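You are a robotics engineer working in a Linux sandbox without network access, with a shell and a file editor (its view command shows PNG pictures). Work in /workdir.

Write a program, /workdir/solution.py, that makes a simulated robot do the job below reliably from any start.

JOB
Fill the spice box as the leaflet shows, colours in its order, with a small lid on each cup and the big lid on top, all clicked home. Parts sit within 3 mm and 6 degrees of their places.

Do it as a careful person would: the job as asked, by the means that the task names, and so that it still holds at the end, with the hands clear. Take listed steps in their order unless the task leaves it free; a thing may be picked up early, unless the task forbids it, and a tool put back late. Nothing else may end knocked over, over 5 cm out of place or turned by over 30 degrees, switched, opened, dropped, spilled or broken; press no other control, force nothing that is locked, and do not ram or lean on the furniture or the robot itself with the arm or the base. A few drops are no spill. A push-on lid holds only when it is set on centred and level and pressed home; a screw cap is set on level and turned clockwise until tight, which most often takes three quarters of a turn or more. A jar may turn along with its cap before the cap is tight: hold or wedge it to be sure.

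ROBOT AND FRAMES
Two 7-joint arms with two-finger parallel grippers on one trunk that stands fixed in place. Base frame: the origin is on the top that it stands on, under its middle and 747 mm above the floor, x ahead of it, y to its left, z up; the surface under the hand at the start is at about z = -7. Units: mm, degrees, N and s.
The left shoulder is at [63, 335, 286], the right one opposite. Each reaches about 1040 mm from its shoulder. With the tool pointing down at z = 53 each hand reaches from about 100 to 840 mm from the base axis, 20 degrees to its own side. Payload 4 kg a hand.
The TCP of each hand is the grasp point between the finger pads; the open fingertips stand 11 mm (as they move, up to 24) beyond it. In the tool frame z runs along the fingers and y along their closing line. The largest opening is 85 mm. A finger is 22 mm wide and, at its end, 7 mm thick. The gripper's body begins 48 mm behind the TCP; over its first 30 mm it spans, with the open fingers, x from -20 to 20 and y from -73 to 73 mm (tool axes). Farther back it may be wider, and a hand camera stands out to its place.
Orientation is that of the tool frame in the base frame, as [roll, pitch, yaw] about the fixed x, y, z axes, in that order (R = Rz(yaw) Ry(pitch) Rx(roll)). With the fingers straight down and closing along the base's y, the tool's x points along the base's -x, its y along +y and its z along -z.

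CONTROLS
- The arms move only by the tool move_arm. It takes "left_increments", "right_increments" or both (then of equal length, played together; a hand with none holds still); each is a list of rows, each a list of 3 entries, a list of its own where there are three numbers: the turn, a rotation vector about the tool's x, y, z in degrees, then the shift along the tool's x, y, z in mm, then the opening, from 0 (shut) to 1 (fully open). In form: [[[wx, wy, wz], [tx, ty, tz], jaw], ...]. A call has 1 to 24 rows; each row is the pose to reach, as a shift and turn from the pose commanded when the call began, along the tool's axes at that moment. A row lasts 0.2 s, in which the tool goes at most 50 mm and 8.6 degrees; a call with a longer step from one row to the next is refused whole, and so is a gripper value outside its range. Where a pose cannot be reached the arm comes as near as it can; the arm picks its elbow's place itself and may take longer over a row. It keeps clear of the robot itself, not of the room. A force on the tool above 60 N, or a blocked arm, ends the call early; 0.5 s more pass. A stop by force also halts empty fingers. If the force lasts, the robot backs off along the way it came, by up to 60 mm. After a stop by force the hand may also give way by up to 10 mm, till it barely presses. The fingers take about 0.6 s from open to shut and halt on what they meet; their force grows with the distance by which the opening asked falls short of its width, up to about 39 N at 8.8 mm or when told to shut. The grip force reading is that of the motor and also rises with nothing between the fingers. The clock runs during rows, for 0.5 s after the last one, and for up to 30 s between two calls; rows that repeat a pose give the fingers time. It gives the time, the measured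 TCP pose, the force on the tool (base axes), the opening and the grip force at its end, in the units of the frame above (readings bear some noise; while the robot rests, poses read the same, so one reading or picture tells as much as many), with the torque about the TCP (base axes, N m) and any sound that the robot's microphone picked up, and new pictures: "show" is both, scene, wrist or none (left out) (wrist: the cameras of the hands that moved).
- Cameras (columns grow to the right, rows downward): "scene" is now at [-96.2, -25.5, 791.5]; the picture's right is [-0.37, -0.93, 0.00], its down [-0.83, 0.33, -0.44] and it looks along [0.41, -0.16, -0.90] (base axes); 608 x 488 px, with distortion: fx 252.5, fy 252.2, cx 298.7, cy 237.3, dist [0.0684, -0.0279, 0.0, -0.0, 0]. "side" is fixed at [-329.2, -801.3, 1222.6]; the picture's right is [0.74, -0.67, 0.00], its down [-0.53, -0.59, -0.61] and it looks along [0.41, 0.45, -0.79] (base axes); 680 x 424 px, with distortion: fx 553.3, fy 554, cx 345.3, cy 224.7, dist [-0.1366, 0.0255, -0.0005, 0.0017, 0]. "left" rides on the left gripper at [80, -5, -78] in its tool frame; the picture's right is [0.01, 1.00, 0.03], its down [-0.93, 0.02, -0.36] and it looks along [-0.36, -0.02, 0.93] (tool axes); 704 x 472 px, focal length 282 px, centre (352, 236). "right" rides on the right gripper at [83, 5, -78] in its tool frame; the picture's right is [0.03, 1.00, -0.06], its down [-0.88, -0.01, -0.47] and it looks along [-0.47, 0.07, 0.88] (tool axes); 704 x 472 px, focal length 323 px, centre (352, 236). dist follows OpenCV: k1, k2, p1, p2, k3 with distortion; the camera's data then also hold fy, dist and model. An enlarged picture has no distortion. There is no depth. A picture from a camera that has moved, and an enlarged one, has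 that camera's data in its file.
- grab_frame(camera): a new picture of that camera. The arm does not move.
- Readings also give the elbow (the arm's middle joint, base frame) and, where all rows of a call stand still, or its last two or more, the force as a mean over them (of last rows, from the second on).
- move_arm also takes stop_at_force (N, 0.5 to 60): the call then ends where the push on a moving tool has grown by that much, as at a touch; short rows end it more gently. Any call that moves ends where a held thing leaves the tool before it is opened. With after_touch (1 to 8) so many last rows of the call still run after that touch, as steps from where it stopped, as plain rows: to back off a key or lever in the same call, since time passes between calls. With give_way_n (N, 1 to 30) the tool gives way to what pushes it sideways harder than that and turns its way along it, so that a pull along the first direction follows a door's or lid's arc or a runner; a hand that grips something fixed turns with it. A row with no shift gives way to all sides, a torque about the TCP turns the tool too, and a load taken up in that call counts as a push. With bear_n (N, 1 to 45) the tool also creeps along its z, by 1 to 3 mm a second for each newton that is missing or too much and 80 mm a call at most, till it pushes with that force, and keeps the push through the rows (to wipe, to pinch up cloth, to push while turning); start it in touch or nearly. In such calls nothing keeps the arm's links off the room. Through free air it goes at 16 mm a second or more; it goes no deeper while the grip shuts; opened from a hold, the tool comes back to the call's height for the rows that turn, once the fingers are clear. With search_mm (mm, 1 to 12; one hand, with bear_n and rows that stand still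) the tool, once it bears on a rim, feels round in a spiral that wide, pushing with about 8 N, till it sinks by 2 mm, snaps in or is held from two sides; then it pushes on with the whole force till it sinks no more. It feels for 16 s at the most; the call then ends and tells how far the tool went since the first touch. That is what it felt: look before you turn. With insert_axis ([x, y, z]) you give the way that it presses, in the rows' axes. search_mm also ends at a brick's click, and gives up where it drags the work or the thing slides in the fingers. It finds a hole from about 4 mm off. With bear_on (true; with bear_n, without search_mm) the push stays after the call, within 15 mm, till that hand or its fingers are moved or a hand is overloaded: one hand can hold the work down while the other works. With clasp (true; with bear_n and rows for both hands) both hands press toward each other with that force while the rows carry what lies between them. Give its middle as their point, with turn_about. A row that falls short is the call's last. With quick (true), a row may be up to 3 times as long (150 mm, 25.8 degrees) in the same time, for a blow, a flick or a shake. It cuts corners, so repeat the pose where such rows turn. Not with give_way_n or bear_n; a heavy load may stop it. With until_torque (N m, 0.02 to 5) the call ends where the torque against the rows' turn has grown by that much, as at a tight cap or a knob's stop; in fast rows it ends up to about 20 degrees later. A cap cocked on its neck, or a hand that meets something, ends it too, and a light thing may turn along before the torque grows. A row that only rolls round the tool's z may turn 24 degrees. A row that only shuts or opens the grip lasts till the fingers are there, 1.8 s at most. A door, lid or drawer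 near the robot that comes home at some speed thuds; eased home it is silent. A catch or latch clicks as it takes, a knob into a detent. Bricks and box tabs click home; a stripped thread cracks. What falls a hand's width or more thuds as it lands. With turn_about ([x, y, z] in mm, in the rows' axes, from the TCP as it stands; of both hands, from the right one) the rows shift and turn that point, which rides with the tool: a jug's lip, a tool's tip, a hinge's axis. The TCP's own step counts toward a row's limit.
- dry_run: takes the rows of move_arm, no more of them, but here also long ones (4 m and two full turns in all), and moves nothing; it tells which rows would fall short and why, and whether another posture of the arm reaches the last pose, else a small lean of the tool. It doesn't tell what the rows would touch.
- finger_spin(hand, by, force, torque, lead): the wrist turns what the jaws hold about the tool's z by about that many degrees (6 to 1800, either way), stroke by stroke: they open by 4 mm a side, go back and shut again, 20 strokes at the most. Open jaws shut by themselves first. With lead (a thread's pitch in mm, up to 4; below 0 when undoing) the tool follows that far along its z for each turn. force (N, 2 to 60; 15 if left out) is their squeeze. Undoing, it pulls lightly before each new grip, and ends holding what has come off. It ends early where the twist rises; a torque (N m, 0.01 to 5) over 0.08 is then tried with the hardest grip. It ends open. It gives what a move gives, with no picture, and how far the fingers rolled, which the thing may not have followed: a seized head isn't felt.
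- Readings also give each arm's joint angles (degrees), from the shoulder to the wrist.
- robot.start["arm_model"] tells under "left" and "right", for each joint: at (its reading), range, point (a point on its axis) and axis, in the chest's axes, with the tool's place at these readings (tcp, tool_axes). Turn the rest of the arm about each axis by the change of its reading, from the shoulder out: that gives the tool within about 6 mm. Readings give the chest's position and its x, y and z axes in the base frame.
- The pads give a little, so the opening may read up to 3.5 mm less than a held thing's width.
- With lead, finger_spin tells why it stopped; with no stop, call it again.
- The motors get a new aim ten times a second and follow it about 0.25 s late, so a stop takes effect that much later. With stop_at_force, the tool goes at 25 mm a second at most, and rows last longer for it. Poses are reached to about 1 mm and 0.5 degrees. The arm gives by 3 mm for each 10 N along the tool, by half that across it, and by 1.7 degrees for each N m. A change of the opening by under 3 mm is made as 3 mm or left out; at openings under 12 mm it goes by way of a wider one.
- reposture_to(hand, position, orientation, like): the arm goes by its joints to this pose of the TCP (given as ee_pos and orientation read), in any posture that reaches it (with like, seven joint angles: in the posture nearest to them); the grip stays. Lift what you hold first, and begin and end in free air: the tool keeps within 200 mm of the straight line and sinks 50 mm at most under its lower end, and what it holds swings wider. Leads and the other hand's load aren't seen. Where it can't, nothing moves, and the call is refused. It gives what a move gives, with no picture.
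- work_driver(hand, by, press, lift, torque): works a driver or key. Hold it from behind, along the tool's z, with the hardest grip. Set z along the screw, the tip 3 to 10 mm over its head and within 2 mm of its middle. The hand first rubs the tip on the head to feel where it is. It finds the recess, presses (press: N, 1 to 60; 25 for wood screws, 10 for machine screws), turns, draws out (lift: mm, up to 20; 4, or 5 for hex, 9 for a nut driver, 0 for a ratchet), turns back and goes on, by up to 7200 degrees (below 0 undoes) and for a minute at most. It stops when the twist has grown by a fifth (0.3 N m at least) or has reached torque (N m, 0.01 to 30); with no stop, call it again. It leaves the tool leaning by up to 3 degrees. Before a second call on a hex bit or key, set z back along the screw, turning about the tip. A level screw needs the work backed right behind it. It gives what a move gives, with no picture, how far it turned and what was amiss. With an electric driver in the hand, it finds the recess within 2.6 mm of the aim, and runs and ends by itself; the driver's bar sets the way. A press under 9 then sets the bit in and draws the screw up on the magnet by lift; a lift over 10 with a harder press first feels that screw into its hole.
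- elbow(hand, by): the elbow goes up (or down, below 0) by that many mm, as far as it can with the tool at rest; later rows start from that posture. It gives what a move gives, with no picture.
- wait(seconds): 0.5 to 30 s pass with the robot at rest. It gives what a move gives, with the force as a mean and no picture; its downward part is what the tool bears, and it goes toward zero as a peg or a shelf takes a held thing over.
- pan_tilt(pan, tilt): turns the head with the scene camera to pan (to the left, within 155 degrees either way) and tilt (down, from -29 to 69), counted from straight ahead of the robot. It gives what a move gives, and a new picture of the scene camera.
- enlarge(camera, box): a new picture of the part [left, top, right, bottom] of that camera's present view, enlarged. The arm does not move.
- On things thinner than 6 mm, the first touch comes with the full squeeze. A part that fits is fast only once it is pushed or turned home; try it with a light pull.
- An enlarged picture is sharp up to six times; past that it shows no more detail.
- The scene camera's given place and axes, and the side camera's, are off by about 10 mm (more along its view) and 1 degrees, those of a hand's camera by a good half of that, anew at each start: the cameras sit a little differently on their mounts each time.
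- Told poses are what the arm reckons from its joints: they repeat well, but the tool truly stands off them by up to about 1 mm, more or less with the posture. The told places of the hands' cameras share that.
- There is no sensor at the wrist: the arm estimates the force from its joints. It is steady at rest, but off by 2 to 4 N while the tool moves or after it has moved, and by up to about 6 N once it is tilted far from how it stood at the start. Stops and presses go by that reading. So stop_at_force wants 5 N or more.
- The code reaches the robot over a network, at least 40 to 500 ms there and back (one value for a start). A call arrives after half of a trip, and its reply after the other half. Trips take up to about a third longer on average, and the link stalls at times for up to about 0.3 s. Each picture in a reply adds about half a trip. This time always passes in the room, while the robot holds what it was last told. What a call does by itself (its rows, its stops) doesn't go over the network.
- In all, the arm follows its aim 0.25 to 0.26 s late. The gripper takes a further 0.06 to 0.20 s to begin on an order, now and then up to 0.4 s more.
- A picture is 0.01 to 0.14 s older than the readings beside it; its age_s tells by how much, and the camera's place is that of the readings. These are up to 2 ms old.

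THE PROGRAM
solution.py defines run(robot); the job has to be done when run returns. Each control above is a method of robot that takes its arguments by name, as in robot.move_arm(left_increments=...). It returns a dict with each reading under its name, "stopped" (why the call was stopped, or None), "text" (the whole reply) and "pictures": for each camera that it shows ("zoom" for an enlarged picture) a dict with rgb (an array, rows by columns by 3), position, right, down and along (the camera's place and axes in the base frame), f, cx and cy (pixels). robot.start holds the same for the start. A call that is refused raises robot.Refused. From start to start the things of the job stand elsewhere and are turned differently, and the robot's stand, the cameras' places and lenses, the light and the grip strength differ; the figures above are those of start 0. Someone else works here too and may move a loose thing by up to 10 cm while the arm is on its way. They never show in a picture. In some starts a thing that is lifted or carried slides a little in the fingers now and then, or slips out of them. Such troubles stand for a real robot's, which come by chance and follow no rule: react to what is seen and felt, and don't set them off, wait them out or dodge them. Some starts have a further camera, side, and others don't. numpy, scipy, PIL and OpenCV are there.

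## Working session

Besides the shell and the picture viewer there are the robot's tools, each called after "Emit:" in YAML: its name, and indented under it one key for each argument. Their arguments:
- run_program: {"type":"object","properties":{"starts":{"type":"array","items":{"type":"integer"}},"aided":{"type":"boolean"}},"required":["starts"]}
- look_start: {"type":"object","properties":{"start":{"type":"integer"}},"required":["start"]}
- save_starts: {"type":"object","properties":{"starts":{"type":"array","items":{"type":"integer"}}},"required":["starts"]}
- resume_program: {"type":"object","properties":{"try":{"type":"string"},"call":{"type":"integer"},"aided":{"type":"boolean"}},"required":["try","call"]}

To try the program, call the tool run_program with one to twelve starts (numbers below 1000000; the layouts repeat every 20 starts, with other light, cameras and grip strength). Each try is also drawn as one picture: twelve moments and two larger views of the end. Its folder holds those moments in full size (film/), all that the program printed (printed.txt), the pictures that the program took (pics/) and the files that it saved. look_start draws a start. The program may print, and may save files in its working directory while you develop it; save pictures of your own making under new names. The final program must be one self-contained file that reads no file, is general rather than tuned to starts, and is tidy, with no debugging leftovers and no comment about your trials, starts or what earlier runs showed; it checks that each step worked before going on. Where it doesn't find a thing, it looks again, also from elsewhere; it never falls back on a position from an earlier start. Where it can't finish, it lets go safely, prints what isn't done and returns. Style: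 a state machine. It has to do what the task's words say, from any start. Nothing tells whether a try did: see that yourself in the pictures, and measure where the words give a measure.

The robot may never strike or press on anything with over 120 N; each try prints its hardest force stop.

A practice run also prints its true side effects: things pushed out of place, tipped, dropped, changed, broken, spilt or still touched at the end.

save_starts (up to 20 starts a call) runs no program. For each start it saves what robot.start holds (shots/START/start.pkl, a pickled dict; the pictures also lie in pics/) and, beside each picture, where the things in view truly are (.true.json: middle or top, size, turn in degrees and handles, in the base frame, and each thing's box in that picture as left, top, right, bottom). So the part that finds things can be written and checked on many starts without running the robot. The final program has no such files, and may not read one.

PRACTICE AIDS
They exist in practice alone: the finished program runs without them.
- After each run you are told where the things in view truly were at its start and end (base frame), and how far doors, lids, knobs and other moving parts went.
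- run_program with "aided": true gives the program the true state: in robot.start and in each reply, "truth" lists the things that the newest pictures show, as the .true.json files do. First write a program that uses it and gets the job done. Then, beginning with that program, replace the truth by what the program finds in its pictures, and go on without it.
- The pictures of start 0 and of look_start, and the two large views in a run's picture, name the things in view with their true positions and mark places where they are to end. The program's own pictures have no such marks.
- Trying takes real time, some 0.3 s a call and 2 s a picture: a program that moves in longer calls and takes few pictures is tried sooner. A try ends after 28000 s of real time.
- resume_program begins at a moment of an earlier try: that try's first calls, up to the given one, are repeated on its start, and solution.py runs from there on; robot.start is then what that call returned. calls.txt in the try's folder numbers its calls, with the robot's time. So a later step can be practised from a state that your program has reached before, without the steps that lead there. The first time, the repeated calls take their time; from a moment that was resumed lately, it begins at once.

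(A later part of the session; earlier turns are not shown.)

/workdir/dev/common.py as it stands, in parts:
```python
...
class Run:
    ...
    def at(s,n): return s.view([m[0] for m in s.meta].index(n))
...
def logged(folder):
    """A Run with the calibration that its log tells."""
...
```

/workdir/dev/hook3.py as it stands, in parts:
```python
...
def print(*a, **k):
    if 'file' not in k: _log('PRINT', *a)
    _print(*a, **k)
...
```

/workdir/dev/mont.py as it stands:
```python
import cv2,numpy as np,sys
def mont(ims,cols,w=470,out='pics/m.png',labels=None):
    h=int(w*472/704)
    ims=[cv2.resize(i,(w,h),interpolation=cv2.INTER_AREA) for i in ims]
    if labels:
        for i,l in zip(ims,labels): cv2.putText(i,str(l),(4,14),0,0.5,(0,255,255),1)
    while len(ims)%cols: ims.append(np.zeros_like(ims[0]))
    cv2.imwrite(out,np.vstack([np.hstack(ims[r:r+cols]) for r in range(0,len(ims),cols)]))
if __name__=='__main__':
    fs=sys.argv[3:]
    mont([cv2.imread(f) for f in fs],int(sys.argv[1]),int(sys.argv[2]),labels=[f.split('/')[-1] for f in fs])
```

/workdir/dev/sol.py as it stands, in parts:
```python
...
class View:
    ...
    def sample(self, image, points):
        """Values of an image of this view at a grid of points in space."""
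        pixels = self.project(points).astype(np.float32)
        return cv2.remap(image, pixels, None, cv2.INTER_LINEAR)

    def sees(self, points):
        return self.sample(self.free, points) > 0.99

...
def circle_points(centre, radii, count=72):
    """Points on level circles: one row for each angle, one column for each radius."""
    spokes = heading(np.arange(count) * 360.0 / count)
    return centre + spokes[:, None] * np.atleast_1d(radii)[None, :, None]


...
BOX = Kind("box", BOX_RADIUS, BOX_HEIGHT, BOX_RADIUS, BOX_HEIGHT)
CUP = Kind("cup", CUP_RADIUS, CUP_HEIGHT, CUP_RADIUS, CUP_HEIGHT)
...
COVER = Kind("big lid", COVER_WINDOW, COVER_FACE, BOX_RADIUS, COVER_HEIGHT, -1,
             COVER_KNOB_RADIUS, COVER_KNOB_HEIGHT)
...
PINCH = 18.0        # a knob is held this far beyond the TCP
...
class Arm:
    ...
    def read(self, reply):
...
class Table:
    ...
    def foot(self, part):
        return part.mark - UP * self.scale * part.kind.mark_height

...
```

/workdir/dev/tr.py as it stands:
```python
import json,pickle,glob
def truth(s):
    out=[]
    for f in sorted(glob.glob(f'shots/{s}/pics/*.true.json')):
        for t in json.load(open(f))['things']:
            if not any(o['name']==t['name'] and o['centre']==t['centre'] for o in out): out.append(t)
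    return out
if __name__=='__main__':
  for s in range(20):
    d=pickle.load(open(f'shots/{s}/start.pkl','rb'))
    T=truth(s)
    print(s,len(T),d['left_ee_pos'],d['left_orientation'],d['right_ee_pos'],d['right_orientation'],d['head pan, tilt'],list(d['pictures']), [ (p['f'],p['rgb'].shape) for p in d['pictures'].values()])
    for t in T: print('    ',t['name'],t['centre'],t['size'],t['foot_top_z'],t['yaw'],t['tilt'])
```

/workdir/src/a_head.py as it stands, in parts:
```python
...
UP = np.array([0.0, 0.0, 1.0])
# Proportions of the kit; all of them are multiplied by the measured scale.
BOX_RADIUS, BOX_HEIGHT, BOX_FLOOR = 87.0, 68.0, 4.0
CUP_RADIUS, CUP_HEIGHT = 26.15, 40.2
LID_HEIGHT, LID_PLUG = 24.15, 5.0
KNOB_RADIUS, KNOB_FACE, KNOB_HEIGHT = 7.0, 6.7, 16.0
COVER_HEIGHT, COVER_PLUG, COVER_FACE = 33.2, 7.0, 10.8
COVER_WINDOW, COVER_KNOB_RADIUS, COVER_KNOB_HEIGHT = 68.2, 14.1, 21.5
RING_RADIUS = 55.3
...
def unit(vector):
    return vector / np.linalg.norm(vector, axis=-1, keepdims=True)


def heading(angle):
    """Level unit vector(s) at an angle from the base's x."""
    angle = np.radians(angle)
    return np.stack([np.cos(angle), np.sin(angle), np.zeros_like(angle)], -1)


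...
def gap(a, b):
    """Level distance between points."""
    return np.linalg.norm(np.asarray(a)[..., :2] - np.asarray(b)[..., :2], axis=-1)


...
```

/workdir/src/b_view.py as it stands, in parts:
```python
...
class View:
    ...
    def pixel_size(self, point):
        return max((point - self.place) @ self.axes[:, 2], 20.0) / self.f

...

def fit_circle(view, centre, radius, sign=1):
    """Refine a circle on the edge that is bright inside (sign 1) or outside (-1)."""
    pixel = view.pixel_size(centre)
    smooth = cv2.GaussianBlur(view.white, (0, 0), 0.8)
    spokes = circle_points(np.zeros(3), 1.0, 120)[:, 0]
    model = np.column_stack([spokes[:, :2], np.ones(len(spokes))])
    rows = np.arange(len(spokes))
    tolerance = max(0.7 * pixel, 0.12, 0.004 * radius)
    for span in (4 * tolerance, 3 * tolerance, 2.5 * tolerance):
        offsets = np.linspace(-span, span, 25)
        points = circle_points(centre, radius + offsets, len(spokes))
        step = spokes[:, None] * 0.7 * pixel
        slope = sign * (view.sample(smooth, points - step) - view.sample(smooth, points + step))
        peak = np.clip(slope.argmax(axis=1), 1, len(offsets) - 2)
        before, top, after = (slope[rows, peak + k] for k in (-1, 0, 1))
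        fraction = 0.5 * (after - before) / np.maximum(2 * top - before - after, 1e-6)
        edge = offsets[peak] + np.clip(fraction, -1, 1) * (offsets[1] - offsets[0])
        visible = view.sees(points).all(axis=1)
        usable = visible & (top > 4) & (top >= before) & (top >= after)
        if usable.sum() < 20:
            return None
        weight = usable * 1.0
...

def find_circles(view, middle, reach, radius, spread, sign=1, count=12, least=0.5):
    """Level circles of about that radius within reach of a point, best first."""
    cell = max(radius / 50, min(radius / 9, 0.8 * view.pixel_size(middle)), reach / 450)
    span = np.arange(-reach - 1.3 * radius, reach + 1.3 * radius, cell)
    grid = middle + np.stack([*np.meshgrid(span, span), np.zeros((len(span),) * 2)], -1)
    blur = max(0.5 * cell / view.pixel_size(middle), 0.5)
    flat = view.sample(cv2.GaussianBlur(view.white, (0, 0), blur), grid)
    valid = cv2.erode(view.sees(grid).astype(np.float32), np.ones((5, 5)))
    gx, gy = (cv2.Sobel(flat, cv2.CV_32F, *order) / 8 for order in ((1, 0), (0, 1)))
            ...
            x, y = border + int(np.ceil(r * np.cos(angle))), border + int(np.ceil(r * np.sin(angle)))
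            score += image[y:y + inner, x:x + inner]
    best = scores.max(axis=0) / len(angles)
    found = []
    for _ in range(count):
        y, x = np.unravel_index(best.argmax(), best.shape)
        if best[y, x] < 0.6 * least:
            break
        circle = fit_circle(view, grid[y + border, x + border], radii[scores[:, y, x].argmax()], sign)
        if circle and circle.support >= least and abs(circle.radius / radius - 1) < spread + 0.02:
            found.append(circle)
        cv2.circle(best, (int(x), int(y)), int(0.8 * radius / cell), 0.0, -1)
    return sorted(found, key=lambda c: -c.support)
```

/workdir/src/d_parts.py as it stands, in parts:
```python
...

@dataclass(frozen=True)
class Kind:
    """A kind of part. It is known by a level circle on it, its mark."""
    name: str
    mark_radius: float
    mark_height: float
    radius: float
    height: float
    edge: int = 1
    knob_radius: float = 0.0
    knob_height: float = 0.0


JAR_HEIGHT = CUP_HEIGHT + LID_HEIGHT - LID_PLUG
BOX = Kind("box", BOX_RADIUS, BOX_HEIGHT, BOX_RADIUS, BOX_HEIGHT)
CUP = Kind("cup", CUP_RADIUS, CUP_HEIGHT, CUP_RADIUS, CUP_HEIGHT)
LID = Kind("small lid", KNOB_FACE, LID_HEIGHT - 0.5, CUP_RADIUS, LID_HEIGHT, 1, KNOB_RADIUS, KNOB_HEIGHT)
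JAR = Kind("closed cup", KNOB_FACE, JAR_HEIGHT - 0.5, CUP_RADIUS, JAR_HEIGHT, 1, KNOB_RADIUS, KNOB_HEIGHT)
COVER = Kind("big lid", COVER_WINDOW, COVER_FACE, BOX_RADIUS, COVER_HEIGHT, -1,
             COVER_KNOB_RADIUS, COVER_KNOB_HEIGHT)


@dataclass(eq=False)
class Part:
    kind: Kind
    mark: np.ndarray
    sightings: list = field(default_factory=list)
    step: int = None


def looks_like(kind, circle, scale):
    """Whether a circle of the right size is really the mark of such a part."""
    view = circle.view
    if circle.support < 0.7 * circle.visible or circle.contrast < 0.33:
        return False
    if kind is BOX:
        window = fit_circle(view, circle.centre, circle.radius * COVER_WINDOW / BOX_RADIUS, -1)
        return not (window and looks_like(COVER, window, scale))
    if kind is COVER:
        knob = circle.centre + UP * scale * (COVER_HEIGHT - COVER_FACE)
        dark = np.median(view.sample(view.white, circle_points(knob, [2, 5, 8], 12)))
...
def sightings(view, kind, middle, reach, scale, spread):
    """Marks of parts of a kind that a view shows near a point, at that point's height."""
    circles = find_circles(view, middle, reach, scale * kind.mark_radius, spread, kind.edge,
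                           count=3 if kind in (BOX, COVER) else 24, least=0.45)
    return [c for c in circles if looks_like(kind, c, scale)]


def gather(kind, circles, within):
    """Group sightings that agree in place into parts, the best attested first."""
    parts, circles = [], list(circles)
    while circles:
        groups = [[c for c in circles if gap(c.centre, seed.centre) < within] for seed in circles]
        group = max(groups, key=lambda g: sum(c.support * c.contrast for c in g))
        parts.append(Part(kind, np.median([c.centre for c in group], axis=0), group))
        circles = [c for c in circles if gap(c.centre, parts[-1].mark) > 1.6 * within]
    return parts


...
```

View /workdir/pics/m.png

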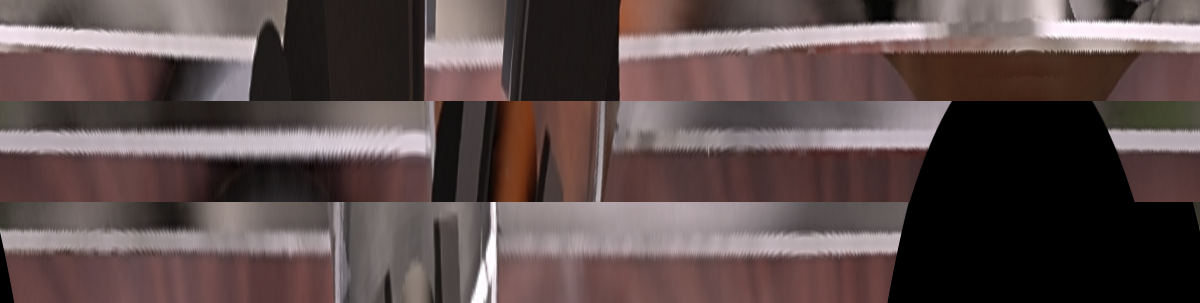

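```bash
cd /workdir && cat > dev/t8.py <<'E'
import re,glob,numpy as np,sys
np.set_printoptions(precision=2,suppress=True)
E=[]
for f in glob.glob(sys.argv[1]+'/log.txt'):
    L=open(f).read().split('\n')
    for i,l in enumerate(L):
        m=re.search(r'aim tcp \[([^\]]*)\]',l)
        if m:
            a=np.array(m[1].split(),float); P=[re.search(r'move . \d+ \S+ (\[[^\]]*\])',x) for x in L[i+1:i+5]]
            if all(P): E.append([np.array(eval(p[1]))[:2]-a[:2] for p in P])
E=np.array(E); print(E.shape,'rms',np.sqrt((E**2).mean((0,2))),'mean',E.mean(0).ravel(),'max',np.linalg.norm(E,axis=2).max(0))
X=E.transpose(0,2,1).reshape(-1,4); print(np.corrcoef(X.T))
E
python3 dev/t8.py 'runs/010*'; for s in 1 2 3 4 5 6 7 8; do python3 - <<E
import sys; sys.path.insert(0,'dev')
from tr import truth
T=truth($s); print($s,[ (t['size'],t['foot_top_z']) for t in T if 'box' in t['name']],[t['size'] for t in T if 'cup' in t['name']][:1],[t['size'] for t in T if 'small' in t['name']][:1],[t['size'] for t in T if 'big' in t['name']][:1])
E
done
```

```text
(94, 4, 2) rms [0.41 0.36 0.38 0.43] mean [ 0.    0.03 -0.02 -0.04  0.05  0.04  0.23 -0.04] max [1.31 1.46 1.22 1.72]
[[ 1.   -0.39 -0.15 -0.12]
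 [-0.39  1.   -0.41 -0.22]
 [-0.15 -0.41  1.   -0.01]
 [-0.12 -0.22 -0.01  1.  ]]
1 [([182.0, 182.0, 71.0], [-3.0, 68.0])] [[54.0, 54.0, 42.0]] [[54.0, 54.0, 25.0]] [[182.0, 182.0, 34.0]]
2 [([176.0, 176.0, 69.0], [-9.0, 60.0])] [[52.0, 52.0, 40.0]] [[52.0, 52.0, 24.0]] [[176.0, 176.0, 33.0]]
3 [([167.0, 167.0, 65.0], [-1.0, 64.0])] [[50.0, 50.0, 38.0]] [[50.0, 50.0, 23.0]] [[167.0, 167.0, 32.0]]
4 [([184.0, 184.0, 72.0], [-7.0, 65.0])] [[55.0, 55.0, 42.0]] [[55.0, 55.0, 25.0]] [[184.0, 184.0, 35.0]]
5 [([177.0, 177.0, 69.0], [-9.0, 60.0])] [[53.0, 53.0, 41.0]] [[53.0, 53.0, 24.0]] [[177.0, 177.0, 34.0]]
6 [([176.0, 176.0, 69.0], [-6.0, 63.0])] [[53.0, 53.0, 40.0]] [[53.0, 53.0, 24.0]] [[176.0, 176.0, 33.0]]
7 [([186.0, 186.0, 73.0], [-4.0, 69.0])] [[56.0, 56.0, 43.0]] [[56.0, 56.0, 26.0]] [[186.0, 186.0, 35.0]]
8 [([186.0, 186.0, 73.0], [-8.0, 64.0])] [[56.0, 56.0, 43.0]] [[56.0, 56.0, 26.0]] [[186.0, 186.0, 35.0]]
```

```bash
cd /workdir && cat > dev/t7.py <<'E'
from common import *
import re
ims=[]
for f in ('runs/010_start1','runs/010_start3','runs/010_start8'):
  R=logged(f); s=R.table.scale
  for kind,name,r0 in ((CUP,'cup',25.7),(BOX,'box',87),(COVER,'big lid',68.7),(COVER,'big lid',87.5)):
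    L=[l for l in open(f+'/log.txt') if 'locate '+name in l]
    for l in L[:1]:
        n=int(l[1:l.index(']')]); c=np.array(re.search(r'now \[([^\]]*)\]',l)[1].split(),float); v=R.at(n)
        P=circle_points(c,s*(r0+np.linspace(-4,3,71)),1200)
        ims.append(v.sample(v.rgb,P).transpose(1,0,2)[...,::-1]); ims[-1][0]=(255,0,0); ims[-1][40,::20]=(0,255,0)
        w=v.sample(v.white,P)[v.sees(P).all(1)]; print(name,np.median(w,0)[10:55:2].astype(int))
cv2.imwrite('pics/m.png',np.vstack(ims).astype('u1'))
E
python3 dev/t7.py
```

```text
cup [ 22  21  20  20  19  19  19  19  27 134 138 134 134 134 136 138  72  72  74  75  78  68  66]
box [ 80  83  98 112 132 149 166 170 167 166 167 168 170 166 142 104  75  66  65  63  59  56  56]
big lid [ 52  51  51  51  50  50  49  49  48  48  48  48  45  58 107 151 157 152 150 150 151 151 151]
big lid [127 126 124 121 119 116 113 110 108 103  98  95  91  81  65  59  50  42  42  42  42  42  43]
cup [ 43  42  41  40  38  38  38  38 105 158 152 151 151 152 158 106  78  84  85  82  82  82  82]
box [101  99  97  98 102 107 114 120 121 120 120 120 123 125 114  89  55  37  36  35  34  31  31]
big lid [ 61  60  61  60  60  60  59  59  59  58  57  57  56  56  67  99 138 154 156 155 154 154 155]
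big lid [144 142 140 138 135 133 132 130 129 126 124 121 120 116 103  86  66  56  51  49  49  50  50]
cup [ 34  33  32  31  31  31  31  31  64 130 142 139 139 139 143 136  82  64  73  76  67  62  62]
box [ 82  85  91 102 117 127 129 128 128 129 128 125 115  94  71  55  50  51  51  52  53  53  53]
big lid [ 61  60  60  60  59  58  58  58  58  57  56  55  57  74 112 147 160 160 157 155 155 156 157]
big lid [148 147 145 143 141 138 136 132 129 125 122 120 118 101  73  61  56  46  38  40  41  42  43]
```

View /workdir/pics/m.png

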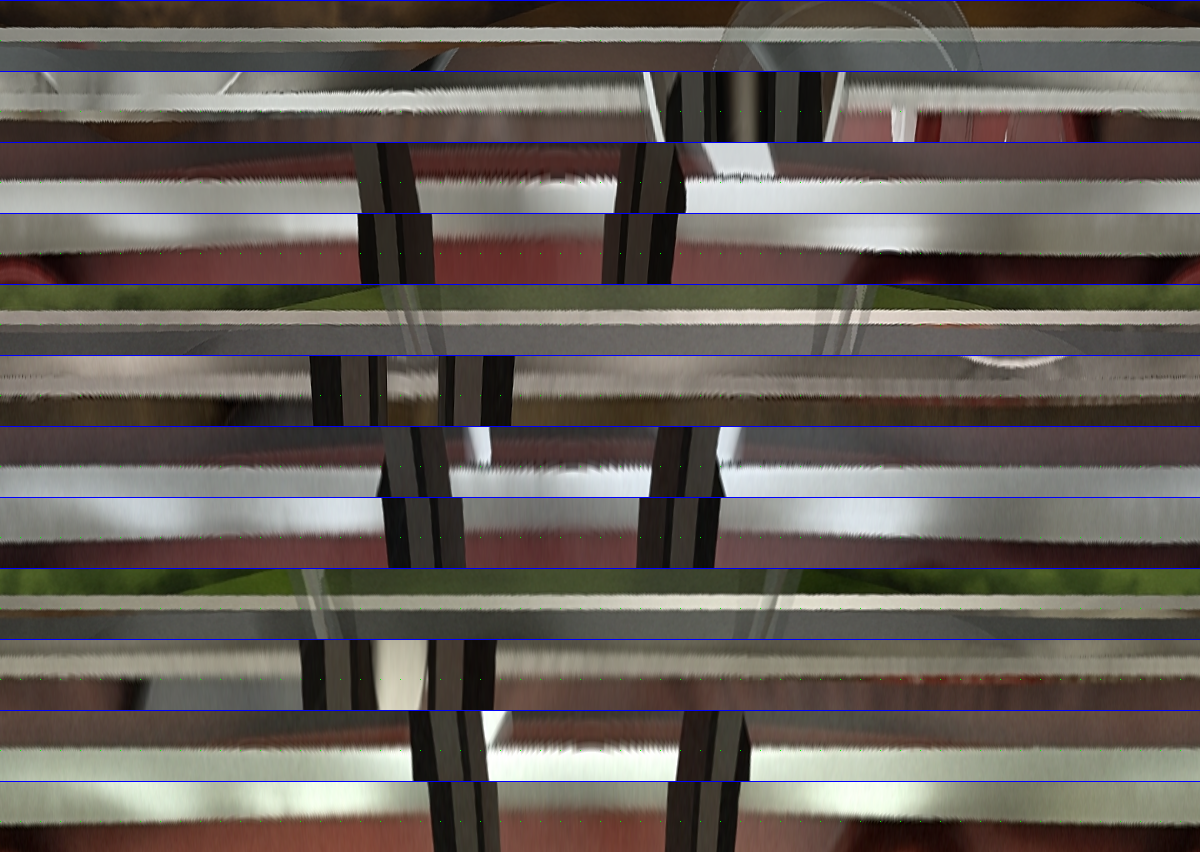

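```bash
cd /workdir && python3 - <<'E'
s=open('src/b_view.py').read()
s=s.replace('''def fit_circle(view, centre, radius, sign=1):
    """Refine a circle on the edge that is bright inside (sign 1) or outside (-1)."""
''','''def edge_step(view, image, points, spokes, reach, sign, band):
    """How much an image changes, within reach of points on circles, the way that their edge does."""
    def fall(at):
        return view.sample(image, at - spokes * reach) - view.sample(image, at + spokes * reach)
    return fall(points) - fall(points - spokes * band) if band else sign * fall(points)


def fit_circle(view, centre, radius, sign=1, band=0.0):
    """Refine a circle that is bright inside (sign 1) or outside (-1), or bounds a bright band that wide."""
''')
s=s.replace('''        step = spokes[:, None] * 0.7 * pixel
        slope = sign * (view.sample(smooth, points - step) - view.sample(smooth, points + step))
''','''        slope = edge_step(view, smooth, points, spokes[:, None], max(0.7 * pixel, 0.25 * band), sign, band)
''')
s=s.replace("tolerance = max(0.7 * pixel, 0.12, 0.004 * radius)","tolerance = max(0.7 * pixel, 0.22, 0.007 * radius)")
s=s.replace("def find_circles(view, middle, reach, radius, spread, sign=1, count=12, least=0.5):","def find_circles(view, middle, reach, radius, spread, sign, band, count, least):")
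s=s.replace("radii[scores[:, y, x].argmax()], sign)","radii[scores[:, y, x].argmax()], sign, band)")
open('src/b_view.py','w').write(s)

s=open('src/a_head.py').read()
s=s.replace('''BOX_RADIUS, BOX_HEIGHT, BOX_FLOOR = 87.0, 68.0, 4.0
CUP_RADIUS, CUP_HEIGHT = 26.15, 40.2
LID_HEIGHT, LID_PLUG = 24.15, 5.0
''','''BOX_RADIUS, BOX_HEIGHT, BOX_RIM, BOX_FLOOR = 87.0, 68.3, 2.1, 4.0
CUP_RADIUS, CUP_HEIGHT, CUP_RIM = 25.75, 40.2, 1.4
LID_RADIUS, LID_HEIGHT, LID_EDGE, LID_PLUG = 26.15, 24.15, 6.65, 5.0
''').replace("= 68.2, 14.1","= 68.6, 14.1")
open('src/a_head.py','w').write(s)

s=open('src/d_parts.py').read()
a=s.index('@dataclass(frozen=True)\nclass Kind'); b=s.index('def gather(')
s=s[:a]+'''@dataclass(frozen=True)
class Edge:
    """A circle round a part's axis that shows in pictures; sign and band are those of fit_circle."""
    radius: float
    height: float
    sign: int = 1
    band: float = 0.0


@dataclass(frozen=True)
class Kind:
    """A kind of part. The centre of its first edge, its mark, tells where a part is."""
    name: str
    radius: float
    height: float
    edges: tuple
    knob_radius: float = 0.0
    knob_height: float = 0.0
    plug: float = 0.0

    @property
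    def edge(self):
        return self.edges[0]


JAR_HEIGHT = CUP_HEIGHT + LID_HEIGHT - LID_PLUG
BOX = Kind("box", BOX_RADIUS, BOX_HEIGHT, (Edge(BOX_RADIUS, BOX_HEIGHT, band=BOX_RIM),))
CUP = Kind("cup", LID_RADIUS, CUP_HEIGHT, (Edge(CUP_RADIUS, CUP_HEIGHT, band=CUP_RIM),))
LID = Kind("small lid", LID_RADIUS, LID_HEIGHT, (Edge(KNOB_FACE, LID_HEIGHT - 0.5), Edge(LID_RADIUS, LID_EDGE)),
           KNOB_RADIUS, KNOB_HEIGHT, LID_PLUG)
JAR = Kind("closed cup", LID_RADIUS, JAR_HEIGHT, (Edge(KNOB_FACE, JAR_HEIGHT - 0.5), CUP.edge),
           KNOB_RADIUS, KNOB_HEIGHT)
COVER = Kind("big lid", BOX_RADIUS, COVER_HEIGHT, (Edge(COVER_WINDOW, COVER_FACE, sign=-1),),
             COVER_KNOB_RADIUS, COVER_KNOB_HEIGHT, COVER_PLUG)


@dataclass(eq=False)
class Part:
    kind: Kind
    mark: np.ndarray
    sightings: list = field(default_factory=list)
    step: int = None


def fit_edge(view, centre, edge, scale):
    return fit_circle(view, centre, scale * edge.radius, edge.sign, scale * edge.band)


def find_edges(view, middle, reach, edge, scale, spread, count, least):
    return find_circles(view, middle, reach, scale * edge.radius, spread, edge.sign, scale * edge.band, count, least)


def looks_like(kind, circle, scale):
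    """Whether a circle of the right size is really the mark of such a part."""
    view = circle.view
    if circle.support < 0.7 * circle.visible or circle.contrast < 0.3:
        return False
    if kind is BOX:
        window = fit_edge(view, circle.centre, COVER.edge, circle.radius / BOX_RADIUS)
        return not (window and looks_like(COVER, window, scale))
    if kind is COVER:
        knob = circle.centre + UP * scale * (COVER_HEIGHT - COVER_FACE)
        dark = np.percentile(view.sample(view.white, circle_points(knob, [4, 8, 12, 14], 12)), 25)
        return dark < 0.5 * np.median(view.sample(view.white, circle_points(circle.centre, circle.radius * 1.1)))
    if kind in (LID, JAR):
        below = kind.edges[1]
        rim = fit_edge(view, circle.centre + UP * scale * (below.height - kind.edge.height), below, scale)
        return bool(rim and rim.support > 0.5 * rim.visible and gap(rim.centre, circle.centre) < 3)
    return True


def sightings(view, kind, middle, reach, scale, spread):
    """Marks of parts of a kind that a view shows near a point, at that point's height."""
    circles = find_edges(view, middle, reach, kind.edge, scale, spread, 3 if kind in (BOX, COVER) else 24, 0.45)
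    return [c for c in circles if looks_like(kind, c, scale)]


def outline_match(view, image, edges, scale, feet, axes, reach):
    """How well each edge of a part shows in a view, for each of many guesses of its foot and axis."""
    across = unit(np.cross(axes, [0.36, 0.8, 0.48]))
    flat = heading(np.arange(0.0, 360.0, 7.5))
    spokes = flat[:, :1] * across[:, None] + flat[:, 1:2] * np.cross(axes, across)[:, None]
    matches = []
    for edge in edges:
        points = (feet + scale * edge.height * axes)[:, None] + scale * edge.radius * spokes
        step = edge_step(view, image, points, spokes, reach, edge.sign, scale * edge.band)
        seen = view.sees(points)
        strength = step / (abs(step) + (40.0 if edge.band else 12.0))
        matches.append((strength * seen).sum(axis=1) / (seen.sum(axis=1) + 3))
    return np.array(matches)


'''+s[b:]
open('src/d_parts.py','w').write(s)
for f in ('f_world','g_survey','h_job'):
    s=open(f'src/{f}.py').read()
    s=s.replace('.mark_height','.edge.height').replace('.mark_radius','.edge.radius').replace("fit_circle(view, part.mark, scale * kind.edge.radius, kind.edge)","fit_edge(view, part.mark, kind.edge, scale)")
    open(f'src/{f}.py','w').write(s)
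E
cat > dev/t9.py <<'E'
from common import *
import re
def fit_hold(view,kind,scale,mark,axis):
    """mark, axis: base frame"""
    x,y,z=view.tool.T; side=np.cross(y,axis)
    pivot=view.tcp+PINCH*z; foot=mark-scale*kind.edge.height*axis
    def posed(g):
        turn=Rotation.from_rotvec(g[:,2:3]*y,degrees=True)
        return pivot+turn.apply(foot-pivot)+g[:,:1]*side-g[:,1:2]*axis+g[:,3:]*y, turn.apply(axis)
    pixel=view.pixel_size(mark)
    guesses=np.array(list(product(np.arange(-6,6.1,0.75),np.arange(-3,12.1,0.75),np.arange(-14,14.1,2),[0.0])))
    near=np.array(list(product(*[np.arange(-3,4)/3]*3,(-0.3,0,0.3))))*[1,1,2.5,1]
    for reach in (0.9,0.5,0.3,0.25):
        reach_=max(reach,pixel)
        image=cv2.GaussianBlur(view.white,(0,0),0.7*reach_/pixel)
        m=outline_match(view,image,kind.edges,scale,*posed(guesses),reach_)
        best=np.argmax(m.sum(0)-abs(guesses)@[0.012,0.002,0.004,0])
        g=guesses[best]; guesses=g+near*reach*2
    f,a=posed(g[None]); return g,m[:,best],f[0]+scale*kind.edge.height*a[0]
out={}
for f in sorted(glob.glob('runs/010*'))+['runs/008_start0']:
  R=logged(f); s=R.table.scale
  for l in open(f+'/log.txt'):
    m=re.match(r"\[(\d+)\]\s+inhand ([a-z ]+) \[([^\]]*)\] (.*)",l)
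    if m:
        kind={k.name:k for k in (LID,JAR,COVER)}[m[2]]; v=R.at(int(m[1])); p=np.array(m[3].split(),float)
        T=[t for t in eval(m[4]) if t[0][:3]==('big' if 'big' in m[2] else 'sma')]; t=min(T,key=lambda t:abs(t[2][1]-p[2]))
        t0=time.time(); g,mt,mark=fit_hold(v,kind,s,p,UP)
        err=mark+UP*s*(kind.height-kind.edge.height)-[*t[1],t[2][1]]
        other=fit_hold(v,JAR,s,p,UP)[1][1] if kind is LID else 0
        out.setdefault((kind.name,v.state),[]).append([*g,*err,mt[0],mt[-1],other])
        if (np.abs(g)>[1.3,2.2,2,1]).any() or np.abs(err).max()>1.8: print(f[-6:],m[1],kind.name,v.state,g,mt,'err',err,t[3])
print(time.time()-t0)
for k,a in out.items(): a=np.array(a); print(k,len(a),'\n  mean',a.mean(0),'\n  sd  ',a.std(0),'\n  min',a.min(0)[-3:],'max',a.max(0)[-3:])
E
python3 dev/t9.py
```

```text
start1 81 small lid pick [-0.33 -2.43 -1.67 -0.18] [0.62 0.3 ] err [ 0.48 -0.27  2.46] 0
start1 87 small lid close_cup [-1.02 -3.47 -4.   -0.3 ] [0.63 0.28] err [-0.69  1.52  2.66] 1
start1 96 closed cup close_cup [-0.4  -1.    3.    0.18] [0.5  0.35] err [-0.43 -0.03  0.62] 0
start1 125 small lid close_cup [ 0.33  0.87 -2.83  0.48] [0.44 0.5 ] err [-0.6  -0.88 -1.77] 0
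start1 154 small lid pick [-0.75 -3.05 -4.    0.54] [0.63 0.38] err [ 1.5  -1.43  2.19] 0
start1 159 small lid close_cup [-0.35 -2.85 -3.5   0.36] [0.64 0.26] err [ 1.2  -0.08  2.18] 0
start1 167 closed cup close_cup [ 0.2  -0.88  2.67  0.66] [0.5  0.44] err [ 0.25 -0.92  0.43] 0
start1 171 closed cup pack [ 0.58 -0.77  2.83  0.24] [0.53 0.38] err [-1.01  0.79  0.02] 0
start1 192 small lid close_cup [1.65 1.03 0.83 0.3 ] [0.43 0.44] err [-0.97  0.16 -2.14] 0
start1 201 closed cup close_cup [1.43 0.95 7.17 0.54] [0.55 0.38] err [-2.15 -0.06 -1.64] 0
start1 205 closed cup pack [1.17 0.27 6.67 1.02] [0.63 0.27] err [-1.63  0.75 -1.45] 1
start1 225 small lid close_cup [ 0.53  0.38 -2.33  0.3 ] [0.36 0.4 ] err [-0.5  -0.24 -1.53] 1
start1 234 closed cup close_cup [ 0.35  0.33 -2.83  0.12] [0.37 0.38] err [ 0.05 -0.33 -0.67] 0
start1 238 closed cup pack [0.33 0.87 5.83 1.02] [0.65 0.34] err [-1.12  0.57 -1.53] 0
start1 292 small lid pick [0.53 0.25 6.   0.24] [0.65 0.24] err [-0.64 -0.01 -0.14] 0
start1 297 small lid close_cup [ 1.42  0.67 -1.5  -0.12] [0.45 0.41] err [-0.55 -0.79 -0.92] 0
start1 307 closed cup close_cup [ 0.75 -0.33 -2.83 -0.18] [0.58 0.31] err [-0.73  0.06  0.07] 0
start1 311 closed cup pack [0.93 0.12 5.   0.18] [0.58 0.46] err [-0.81 -0.98  0.51] 0
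start2 142 small lid close_cup [-1.43 -2.33  4.67  1.02] [0.56 0.33] err [ 0.42 -0.64  1.46] 0
start2 149 closed cup close_cup [-1.17 -0.75  3.67  0.54] [0.56 0.42] err [-0.31 -0.34  1.62] 0
start2 153 closed cup pack [-1.43 -0.35  3.67  0.72] [0.49 0.43] err [-0.04 -0.19  1.16] 0
start2 175 small lid close_cup [-0.   -1.3   7.33  0.42] [0.55 0.32] err [-0.84 -1.34  0.64] 0
start2 187 closed cup pack [-2.63 -3.58 -0.33 -0.12] [0.37 0.4 ] err [ 1.79 -1.15  3.9 ] 0
start2 221 closed cup pack [ 1.73  0.78 -0.83  1.02] [0.39 0.48] err [-1.91  0.62 -0.88] 0
start2 243 small lid close_cup [-0.4  -1.7   8.83  0.42] [0.53 0.3 ] err [-1.54 -0.05  1.09] 0
start2 253 closed cup pack [-0.07 -3.    2.33  0.54] [0.38 0.42] err [-0.56 -0.33  2.5 ] 0
start2 270 small lid pick [-0.07 -0.88  6.    0.36] [0.42 0.42] err [0.35 1.02 0.59] 0
start2 276 small lid close_cup [0.33 0.13 4.5  0.54] [0.53 0.44] err [-1.98 -0.98 -0.61] 0
start2 282 closed cup close_cup [ 0.07  0.03 -0.67  1.02] [0.46 0.54] err [-0.61 -0.31  0.83] 0
start2 304 small lid pick [ 0.73 -0.3  -2.    1.02] [0.29 0.52] err [-1.02  0.99 -0.28] 0
start2 316 closed cup close_cup [ 0.95  0.2  -0.5   1.02] [0.6  0.54] err [-1.55 -0.53  0.02] 0
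start2 336 small lid pick [ 0.73  0.38 -2.    1.02] [0.42 0.53] err [-0.51  0.58 -0.25] 0
start2 342 small lid close_cup [1.33 1.33 0.67 0.3 ] [0.45 0.38] err [-1.48 -0.06 -1.38] 0
start3 91 small lid close_cup [ 0.65  1.87  3.83 -0.24] [0.59 0.36] err [-1.83  0.54 -2.69] 1
start3 97 closed cup close_cup [ 0.8   1.75 -0.5   0.18] [0.53 0.47] err [-1.13 -0.24 -2.6 ] 0
start3 102 closed cup pack [ 1.08  1.48 -1.5   0.42] [0.37 0.38] err [-0.82  1.1  -2.23] 0
start3 118 small lid pick [ 0.93  0.85 -2.33  0.84] [0.58 0.39] err [-0.12  1.51 -2.18] 0
start3 123 small lid close_cup [ 0.33  0.82 -2.83  0.36] [0.43 0.47] err [-0.39  0.07 -2.25] 0
start3 135 closed cup pack [ 1.08  1.42 -1.5  -0.24] [0.46 0.35] err [-0.86  0.47 -2.39] 0
start3 156 small lid close_cup [-0.9   0.05  8.83  0.3 ] [0.6 0.3] err [-0.75 -0.54 -1.38] 0
start3 168 closed cup pack [ 0.75  1.5  -1.17  0.18] [0.48 0.34] err [-0.71  0.67 -2.57] 0
start3 187 small lid pick [-0.83 -3.13 -1.5   0.  ] [0.59 0.4 ] err [0.35 0.26 1.45] 0
start3 193 small lid close_cup [-1.27 -2.48 -1.17 -0.24] [0.57 0.3 ] err [0.81 1.09 0.91] 0
start3 201 closed cup close_cup [ 0.12 -0.53  3.    0.72] [0.69 0.22] err [-0.36 -1.08 -0.85] 0
start3 205 closed cup pack [ 1.07  0.92  5.5  -0.24] [0.56 0.3 ] err [-0.57 -1.96 -2.61] 0
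start3 260 small lid pick [ 0.93  0.93 -1.33  0.36] [0.46 0.46] err [-0.52 -1.26 -2.39] 0
start3 265 small lid close_cup [-1.4  -1.4  -1.5  -0.66] [0.45 0.31] err [-0.01  2.04 -0.15] 0
start3 273 closed cup close_cup [-0.55 -1.9  -2.5   0.18] [0.25 0.3 ] err [-0.02  0.93  1.19] 0
start3 296 small lid pick [ 0.   -0.4   4.83  0.  ] [0.55 0.35] err [-0.98  0.35 -0.86] 0
start3 301 small lid close_cup [-0.9 -0.3 -3.5  0. ] [0.35 0.3 ] err [ 1.07  0.26 -1.14] 0
start3 309 closed cup close_cup [-0.3   0.32  4.5   0.  ] [0.59 0.46] err [-0.51 -0.89  0.09] 0
start3 315 closed cup pack [0.13 0.88 4.67 0.84] [0.67 0.25] err [-2.13  0.81 -0.29] 0
start3 338 big lid close_box [ 0.33 -0.67  0.83  0.24] [0.75] err [ 0.15 -0.44 -2.3 ] 0
start4 87 small lid pick [-0.95 -2.78 -3.5   0.  ] [0.55 0.34] err [-0.13 -0.15  1.32] 0
start4 100 closed cup close_cup [-0.08  0.68  3.17 -0.18] [0.46 0.43] err [-0.98 -0.32  0.01] 0
start4 106 closed cup pack [0.1  0.45 2.33 0.  ] [0.42 0.44] err [-0.79  0.84 -0.43] 0
start4 123 small lid pick [1.02 1.15 7.67 0.18] [0.65 0.29] err [-1.63  0.76 -2.76] 0
start4 129 small lid close_cup [ 1.88  1.18 -2.17 -0.3 ] [0.41 0.44] err [-1.62  0.83 -2.75] 0
start4 137 closed cup close_cup [ 0.77  1.92 -1.    0.  ] [0.47 0.54] err [-0.48 -0.04 -1.88] 0
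start4 158 small lid pick [ 1.08  1.68 -2.33 -0.24] [0.43 0.48] err [-0.57  1.53 -2.84] 0
start4 164 small lid close_cup [-0.55  0.55  7.   -0.84] [0.65 0.36] err [-1.78  0.92 -1.44] 0
start4 170 closed cup close_cup [ 0.13  1.97 -0.83  0.12] [0.54 0.59] err [-1.77 -0.33 -2.08] 0
start4 191 small lid pick [ 1.28  1.62 -2.    0.  ] [0.44 0.52] err [-0.45  2.04 -2.95] 0
start4 197 small lid close_cup [0.   1.08 7.5  0.72] [0.6  0.22] err [-1.36 -1.06 -1.37] 0
start4 203 closed cup close_cup [ 0.13  1.48 -0.83  0.18] [0.54 0.52] err [-1.24 -0.48 -1.91] 0
start4 224 small lid pick [ 1.27  1.45 -1.83 -0.06] [0.4  0.49] err [-1.43  1.6  -2.67] 0
start4 230 small lid close_cup [ 1.33  1.42  0.67 -0.54] [0.41 0.31] err [-1.88  1.06 -2.53] 1
start4 259 small lid pick [ 1.07  0.92 -2.83  0.  ] [0.45 0.47] err [-0.2   1.74 -2.48] 0
start4 265 small lid close_cup [-0.2   5.75  9.   -0.48] [0.56 0.33] err [-2.05  0.77 -1.37] 0
start4 271 closed cup close_cup [ 0.22  6.42 -1.   -0.12] [0.51 0.6 ] err [-0.87  0.08 -1.99] 0
start4 276 closed cup pack [ 1.47  6.85 -0.17  0.54] [0.38 0.45] err [-2.27  0.78 -3.13] 0
start4 292 small lid pick [ 2.22  2.4  -2.33 -0.54] [0.48 0.45] err [-0.4   2.28 -3.67] 0
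start4 298 small lid close_cup [1.93 2.2  0.83 0.06] [0.51 0.4 ] err [-2.16 -0.78 -3.85] 1
start4 333 big lid close_box [-1.03  4.93 -2.83  1.02] [0.47] err [  0.47   0.08 -10.71] 3
start5 92 small lid close_cup [ 0.98  7.03  1.5  -0.72] [0.58 0.31] err [-1.57 -0.19 -2.32] 0
start6 87 small lid close_cup [0.93 1.33 3.17 0.3 ] [0.53 0.46] err [-1.46 -0.36 -2.35] 1
start6 100 closed cup pack [ 0.   -1.17  2.5  -0.18] [0.43 0.5 ] err [-0.6   1.25  0.86] 0
start6 116 small lid pick [ 1.47 -1.35 -1.83  0.66] [0.58 0.09] err [-2.47  0.98  0.33] 0
start6 121 small lid close_cup [-1.43 -2.63  1.5   0.06] [0.58 0.39] err [ 0.29 -0.01  1.03] 0
start6 131 closed cup close_cup [-0.95 -0.53  3.83  0.48] [0.64 0.38] err [-0.84 -0.51  0.17] 0
start6 135 closed cup pack [-0.13 -0.13  4.33  0.24] [0.51 0.47] err [-0.76  0.97  0.18] 0
start6 158 small lid close_cup [ 0.53  2.17 -1.    1.02] [0.55 0.45] err [ 0.16 -0.2   0.38] 0
start7 85 small lid close_cup [ 0.33  0.95 -2.83  0.3 ] [0.45 0.35] err [-0.73 -0.44 -1.39] 0
start7 97 closed cup pack [1.33 0.65 5.67 0.54] [0.6  0.28] err [-2.17  2.   -1.22] 0
start7 135 closed cup pack [ 0.6  -1.02 -2.83 -0.48] [0.58 0.36] err [0.06 0.63 1.19] 0
start7 154 small lid pick [ 0.88  0.53 -2.33  0.3 ] [0.48 0.4 ] err [-0.63 -0.09 -0.35] 0
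start7 167 closed cup close_cup [1.08 1.   7.   0.84] [0.54 0.34] err [-2.09 -0.56 -1.42] 1
start7 171 closed cup pack [1.88 1.18 6.   0.84] [0.59 0.25] err [-2.3   0.83 -1.8 ] 0
start7 190 small lid pick [ 0.18 -0.72  3.83  0.3 ] [0.67 0.34] err [-0.93  0.07  0.77] 0
start7 195 small lid close_cup [ 1.52 -0.4  -2.33  0.66] [0.56 0.32] err [-0.84 -0.47 -0.37] 0
start7 204 closed cup close_cup [ 0.27 -0.55  5.17  0.3 ] [0.7  0.31] err [-0.15 -0.37  0.12] 0
start7 208 closed cup pack [ 0.73 -0.02 -2.5  -0.54] [0.57 0.34] err [-1.51 -0.17 -0.77] 0
start7 227 small lid pick [ 1.67  1.47 -2.5   0.3 ] [0.41 0.47] err [-2.01  0.44 -1.36] 0
start7 240 closed cup close_cup [ 0.45  0.92 -2.17  0.24] [0.41 0.42] err [-0.15  0.32 -1.21] 0
start7 244 closed cup pack [0.13 0.38 6.83 0.66] [0.63 0.31] err [-1.07  0.92 -1.03] 0
start7 267 small lid close_cup [ 0.   -0.28  8.5   0.06] [0.68 0.28] err [-1.56 -0.25 -0.43] 0
start7 277 closed cup pack [ 1.08 -0.6  -3.5  -0.18] [0.62 0.43] err [-0.92  0.76  0.09] 0
start8 88 small lid close_cup [ 1.42  0.67 -2.    0.54] [0.46 0.42] err [-1.05 -0.05 -1.2 ] 0
start8 98 closed cup close_cup [1.28 0.87 6.17 0.36] [0.55 0.45] err [-1.6   0.02 -0.91] 0
start8 102 closed cup pack [ 1.5   0.62  4.83 -0.18] [0.57 0.39] err [-0.86  1.02 -0.14] 0
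start8 141 closed cup pack [ 1.75  1.62 -1.33  0.3 ] [0.52 0.34] err [-0.75 -1.32 -2.16] 1
start8 175 closed cup pack [ 1.75  1.   -4.5  -0.54] [0.55 0.31] err [-0.23  0.49 -1.32] 0
start8 191 small lid pick [3.3  0.75 0.5  0.18] [0.63 0.1 ] err [-3.48  1.33 -2.1 ] 0
start8 203 closed cup close_cup [-0.35 -0.75  2.67  0.  ] [0.52 0.43] err [ 0.17 -0.62  0.37] 0
start8 229 small lid close_cup [ 1.35  0.4  -0.5   0.  ] [0.48 0.41] err [-0.76 -0.11 -0.6 ] 0
start8 242 closed cup pack [1.2  0.58 6.83 0.18] [0.53 0.34] err [-1.07  2.06 -0.75] 0
start8 260 small lid pick [-0.28 -2.1  -0.17  0.24] [0.61 0.43] err [1.08 0.09 2.33] 0
start8 264 small lid close_cup [-1.42 -2.35  3.5   0.66] [0.72 0.26] err [ 1.26 -0.76  2.6 ] 0
start8 272 closed cup close_cup [ 0.2  -0.55  3.5  -0.18] [0.53 0.49] err [-0.54  0.5   0.27] 0
start8 276 closed cup pack [ 0.6  -0.75  3.67  0.36] [0.54 0.43] err [-0.42 -0.05  0.36] 0
start8 300 small lid close_cup [1.83 1.08 2.17 0.18] [0.51 0.4 ] err [-1.18 -0.14 -1.84] 0
start8 315 closed cup pack [ 2.83  1.33 -4.33 -0.18] [0.55 0.33] err [-0.78  1.54 -1.52] 0
start0 86 small lid close_cup [1.88 1.13 1.   0.18] [0.57 0.48] err [-1.65  0.44 -2.23] 0
start0 101 closed cup pack [ 0.   -2.17 -1.    0.24] [0.45 0.38] err [ 0.4  -0.14  2.23] 1
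start0 117 small lid pick [ 0.07 -0.08 -2.33  0.66] [0.58 0.52] err [-0.46  0.17 -1.49] 0
start0 122 small lid close_cup [ 0.05  0.05 -2.17  0.24] [0.42 0.42] err [-0.81  0.89 -1.32] 0
start0 132 closed cup close_cup [ 0.27 -0.85  2.33  0.36] [0.33 0.57] err [-1.27  0.96  0.83] 0
start0 136 closed cup pack [ 1.13  1.93 -1.17  0.72] [0.52 0.4 ] err [-0.76  2.05 -2.84] 0
start0 155 small lid pick [-0.28 -0.68  4.83  0.72] [0.66 0.41] err [-0.01 -0.36  0.23] 0
start0 160 small lid close_cup [-1.47 -3.97 -1.17  0.3 ] [0.59 0.39] err [0.49 0.58 2.65] 0
start0 171 closed cup close_cup [-0.48 -0.62  4.    0.  ] [0.67 0.42] err [-0.49 -0.58  0.63] 0
start0 191 small lid pick [ 0.65 -0.25 -4.5  -1.02] [0.61 0.39] err [-0.31  0.95 -0.14] 0
start0 205 closed cup close_cup [ 0.18 -0.38 -3.5  -0.54] [0.47 0.45] err [-0.61  0.71  0.33] 0
start0 209 closed cup pack [ 0.18 -0.18 -4.5  -0.72] [0.51 0.27] err [-0.91  0.48 -0.69] 1
start0 225 small lid pick [-1.62 -3.25 -3.67  0.66] [0.67 0.38] err [-0.64 -1.41  2.39] 0
start0 265 small lid close_cup [ 2.2  -0.2  -1.5  -0.12] [0.64 0.17] err [-1.33 -1.8  -0.47] 0
start0 275 closed cup close_cup [ 0.2  -0.07  4.    0.3 ] [0.7  0.41] err [ 0.11 -0.65  0.2 ] 0
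start0 295 small lid pick [-1.92 -3.33 -6.83  0.  ] [0.63 0.26] err [ 1.62 -1.14  2.87] 0
start0 300 small lid close_cup [-2.42 -3.72 -6.83  0.72] [0.69 0.22] err [1.69 1.13 1.71] 1
start0 314 closed cup pack [-1.55 -0.38  2.    0.24] [0.62 0.46] err [ 0.76 -0.44  0.81] 0
0.05799269676208496
('small lid', 'pick') 53 
  mean [ 0.55 -0.06 -1.16  0.29 -0.49  0.38 -0.52  0.52  0.41  0.23] 
  sd   [0.85 1.32 2.65 0.37 0.86 0.82 1.45 0.09 0.1  0.04] 
  min [0.29 0.09 0.13] max [0.67 0.57 0.33]
('small lid', 'close_cup') 53 
  mean [ 0.2  -0.01  0.68  0.18 -0.57  0.01 -0.58  0.53  0.36  0.18] 
  sd   [1.08 1.97 3.64 0.42 0.98 0.71 1.48 0.09 0.08 0.04] 
  min [0.35 0.17 0.05] max [0.72 0.5  0.27]
('closed cup', 'close_cup') 51 
  mean [ 0.22  0.23  0.73  0.25 -0.63 -0.15 -0.31  0.52  0.46  0.  ] 
  sd   [0.63 1.26 2.62 0.37 0.62 0.48 1.   0.09 0.09 0.  ] 
  min [0.25 0.22 0.  ] max [0.7 0.6 0. ]
('closed cup', 'pack') 50 
  mean [ 0.41  0.12  1.07  0.19 -0.6   0.34 -0.4   0.51  0.39  0.  ] 
  sd   [0.96 1.48 3.12 0.45 0.82 0.83 1.39 0.1  0.07 0.  ] 
  min [0.29 0.25 0.  ] max [0.67 0.56 0.  ]
('big lid', 'pick') 6 
  mean [ 0.06 -0.28  0.    0.06 -0.05  0.09 -0.32  0.8   0.8   0.  ] 
  sd   [0.29 0.31 0.   0.27 0.26 0.23 0.34 0.01 0.01 0.  ] 
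  min [0.79 0.79 0.  ] max [0.82 0.82 0.  ]
('big lid', 'close_box') 6 
  mean [-0.16  0.48 -0.25  0.39  0.21 -0.14 -2.29  0.71  0.71  0.  ] 
  sd   [0.43 2.01 1.2  0.29 0.13 0.19 3.87 0.11 0.11 0.  ] 
  min [0.47 0.47 0.  ] max [0.77 0.77 0.  ]
```

```bash
cd /workdir && cat > dev/t10.py <<'E'
from common import *
import re
# mean signed/unsigned edge response over (radius,height) about the known axis, near and far halves
acc={}
for f in sorted(glob.glob('runs/010*'))+['runs/008_start0']:
  R=logged(f); s=R.table.scale
  for l in open(f+'/log.txt'):
    m=re.match(r"\[(\d+)\]\s+inhand ([a-z ]+) \[([^\]]*)\] (.*)",l)
    if m and m[2]=='small lid':
        v=R.at(int(m[1]))
        if abs(v.tool[2,0])<0.05: acc.setdefault(v.state,[]).append(v.rgb)
ims=[acc['pick'][i] for i in (3,20)]+[acc['close_cup'][i] for i in (3,20)]
mont([np.clip((i[...,::-1]-25)*1.9,0,255).astype('u1') for i in ims],2,704)
E
python3 dev/t10.py
```

```text
(no output)
```

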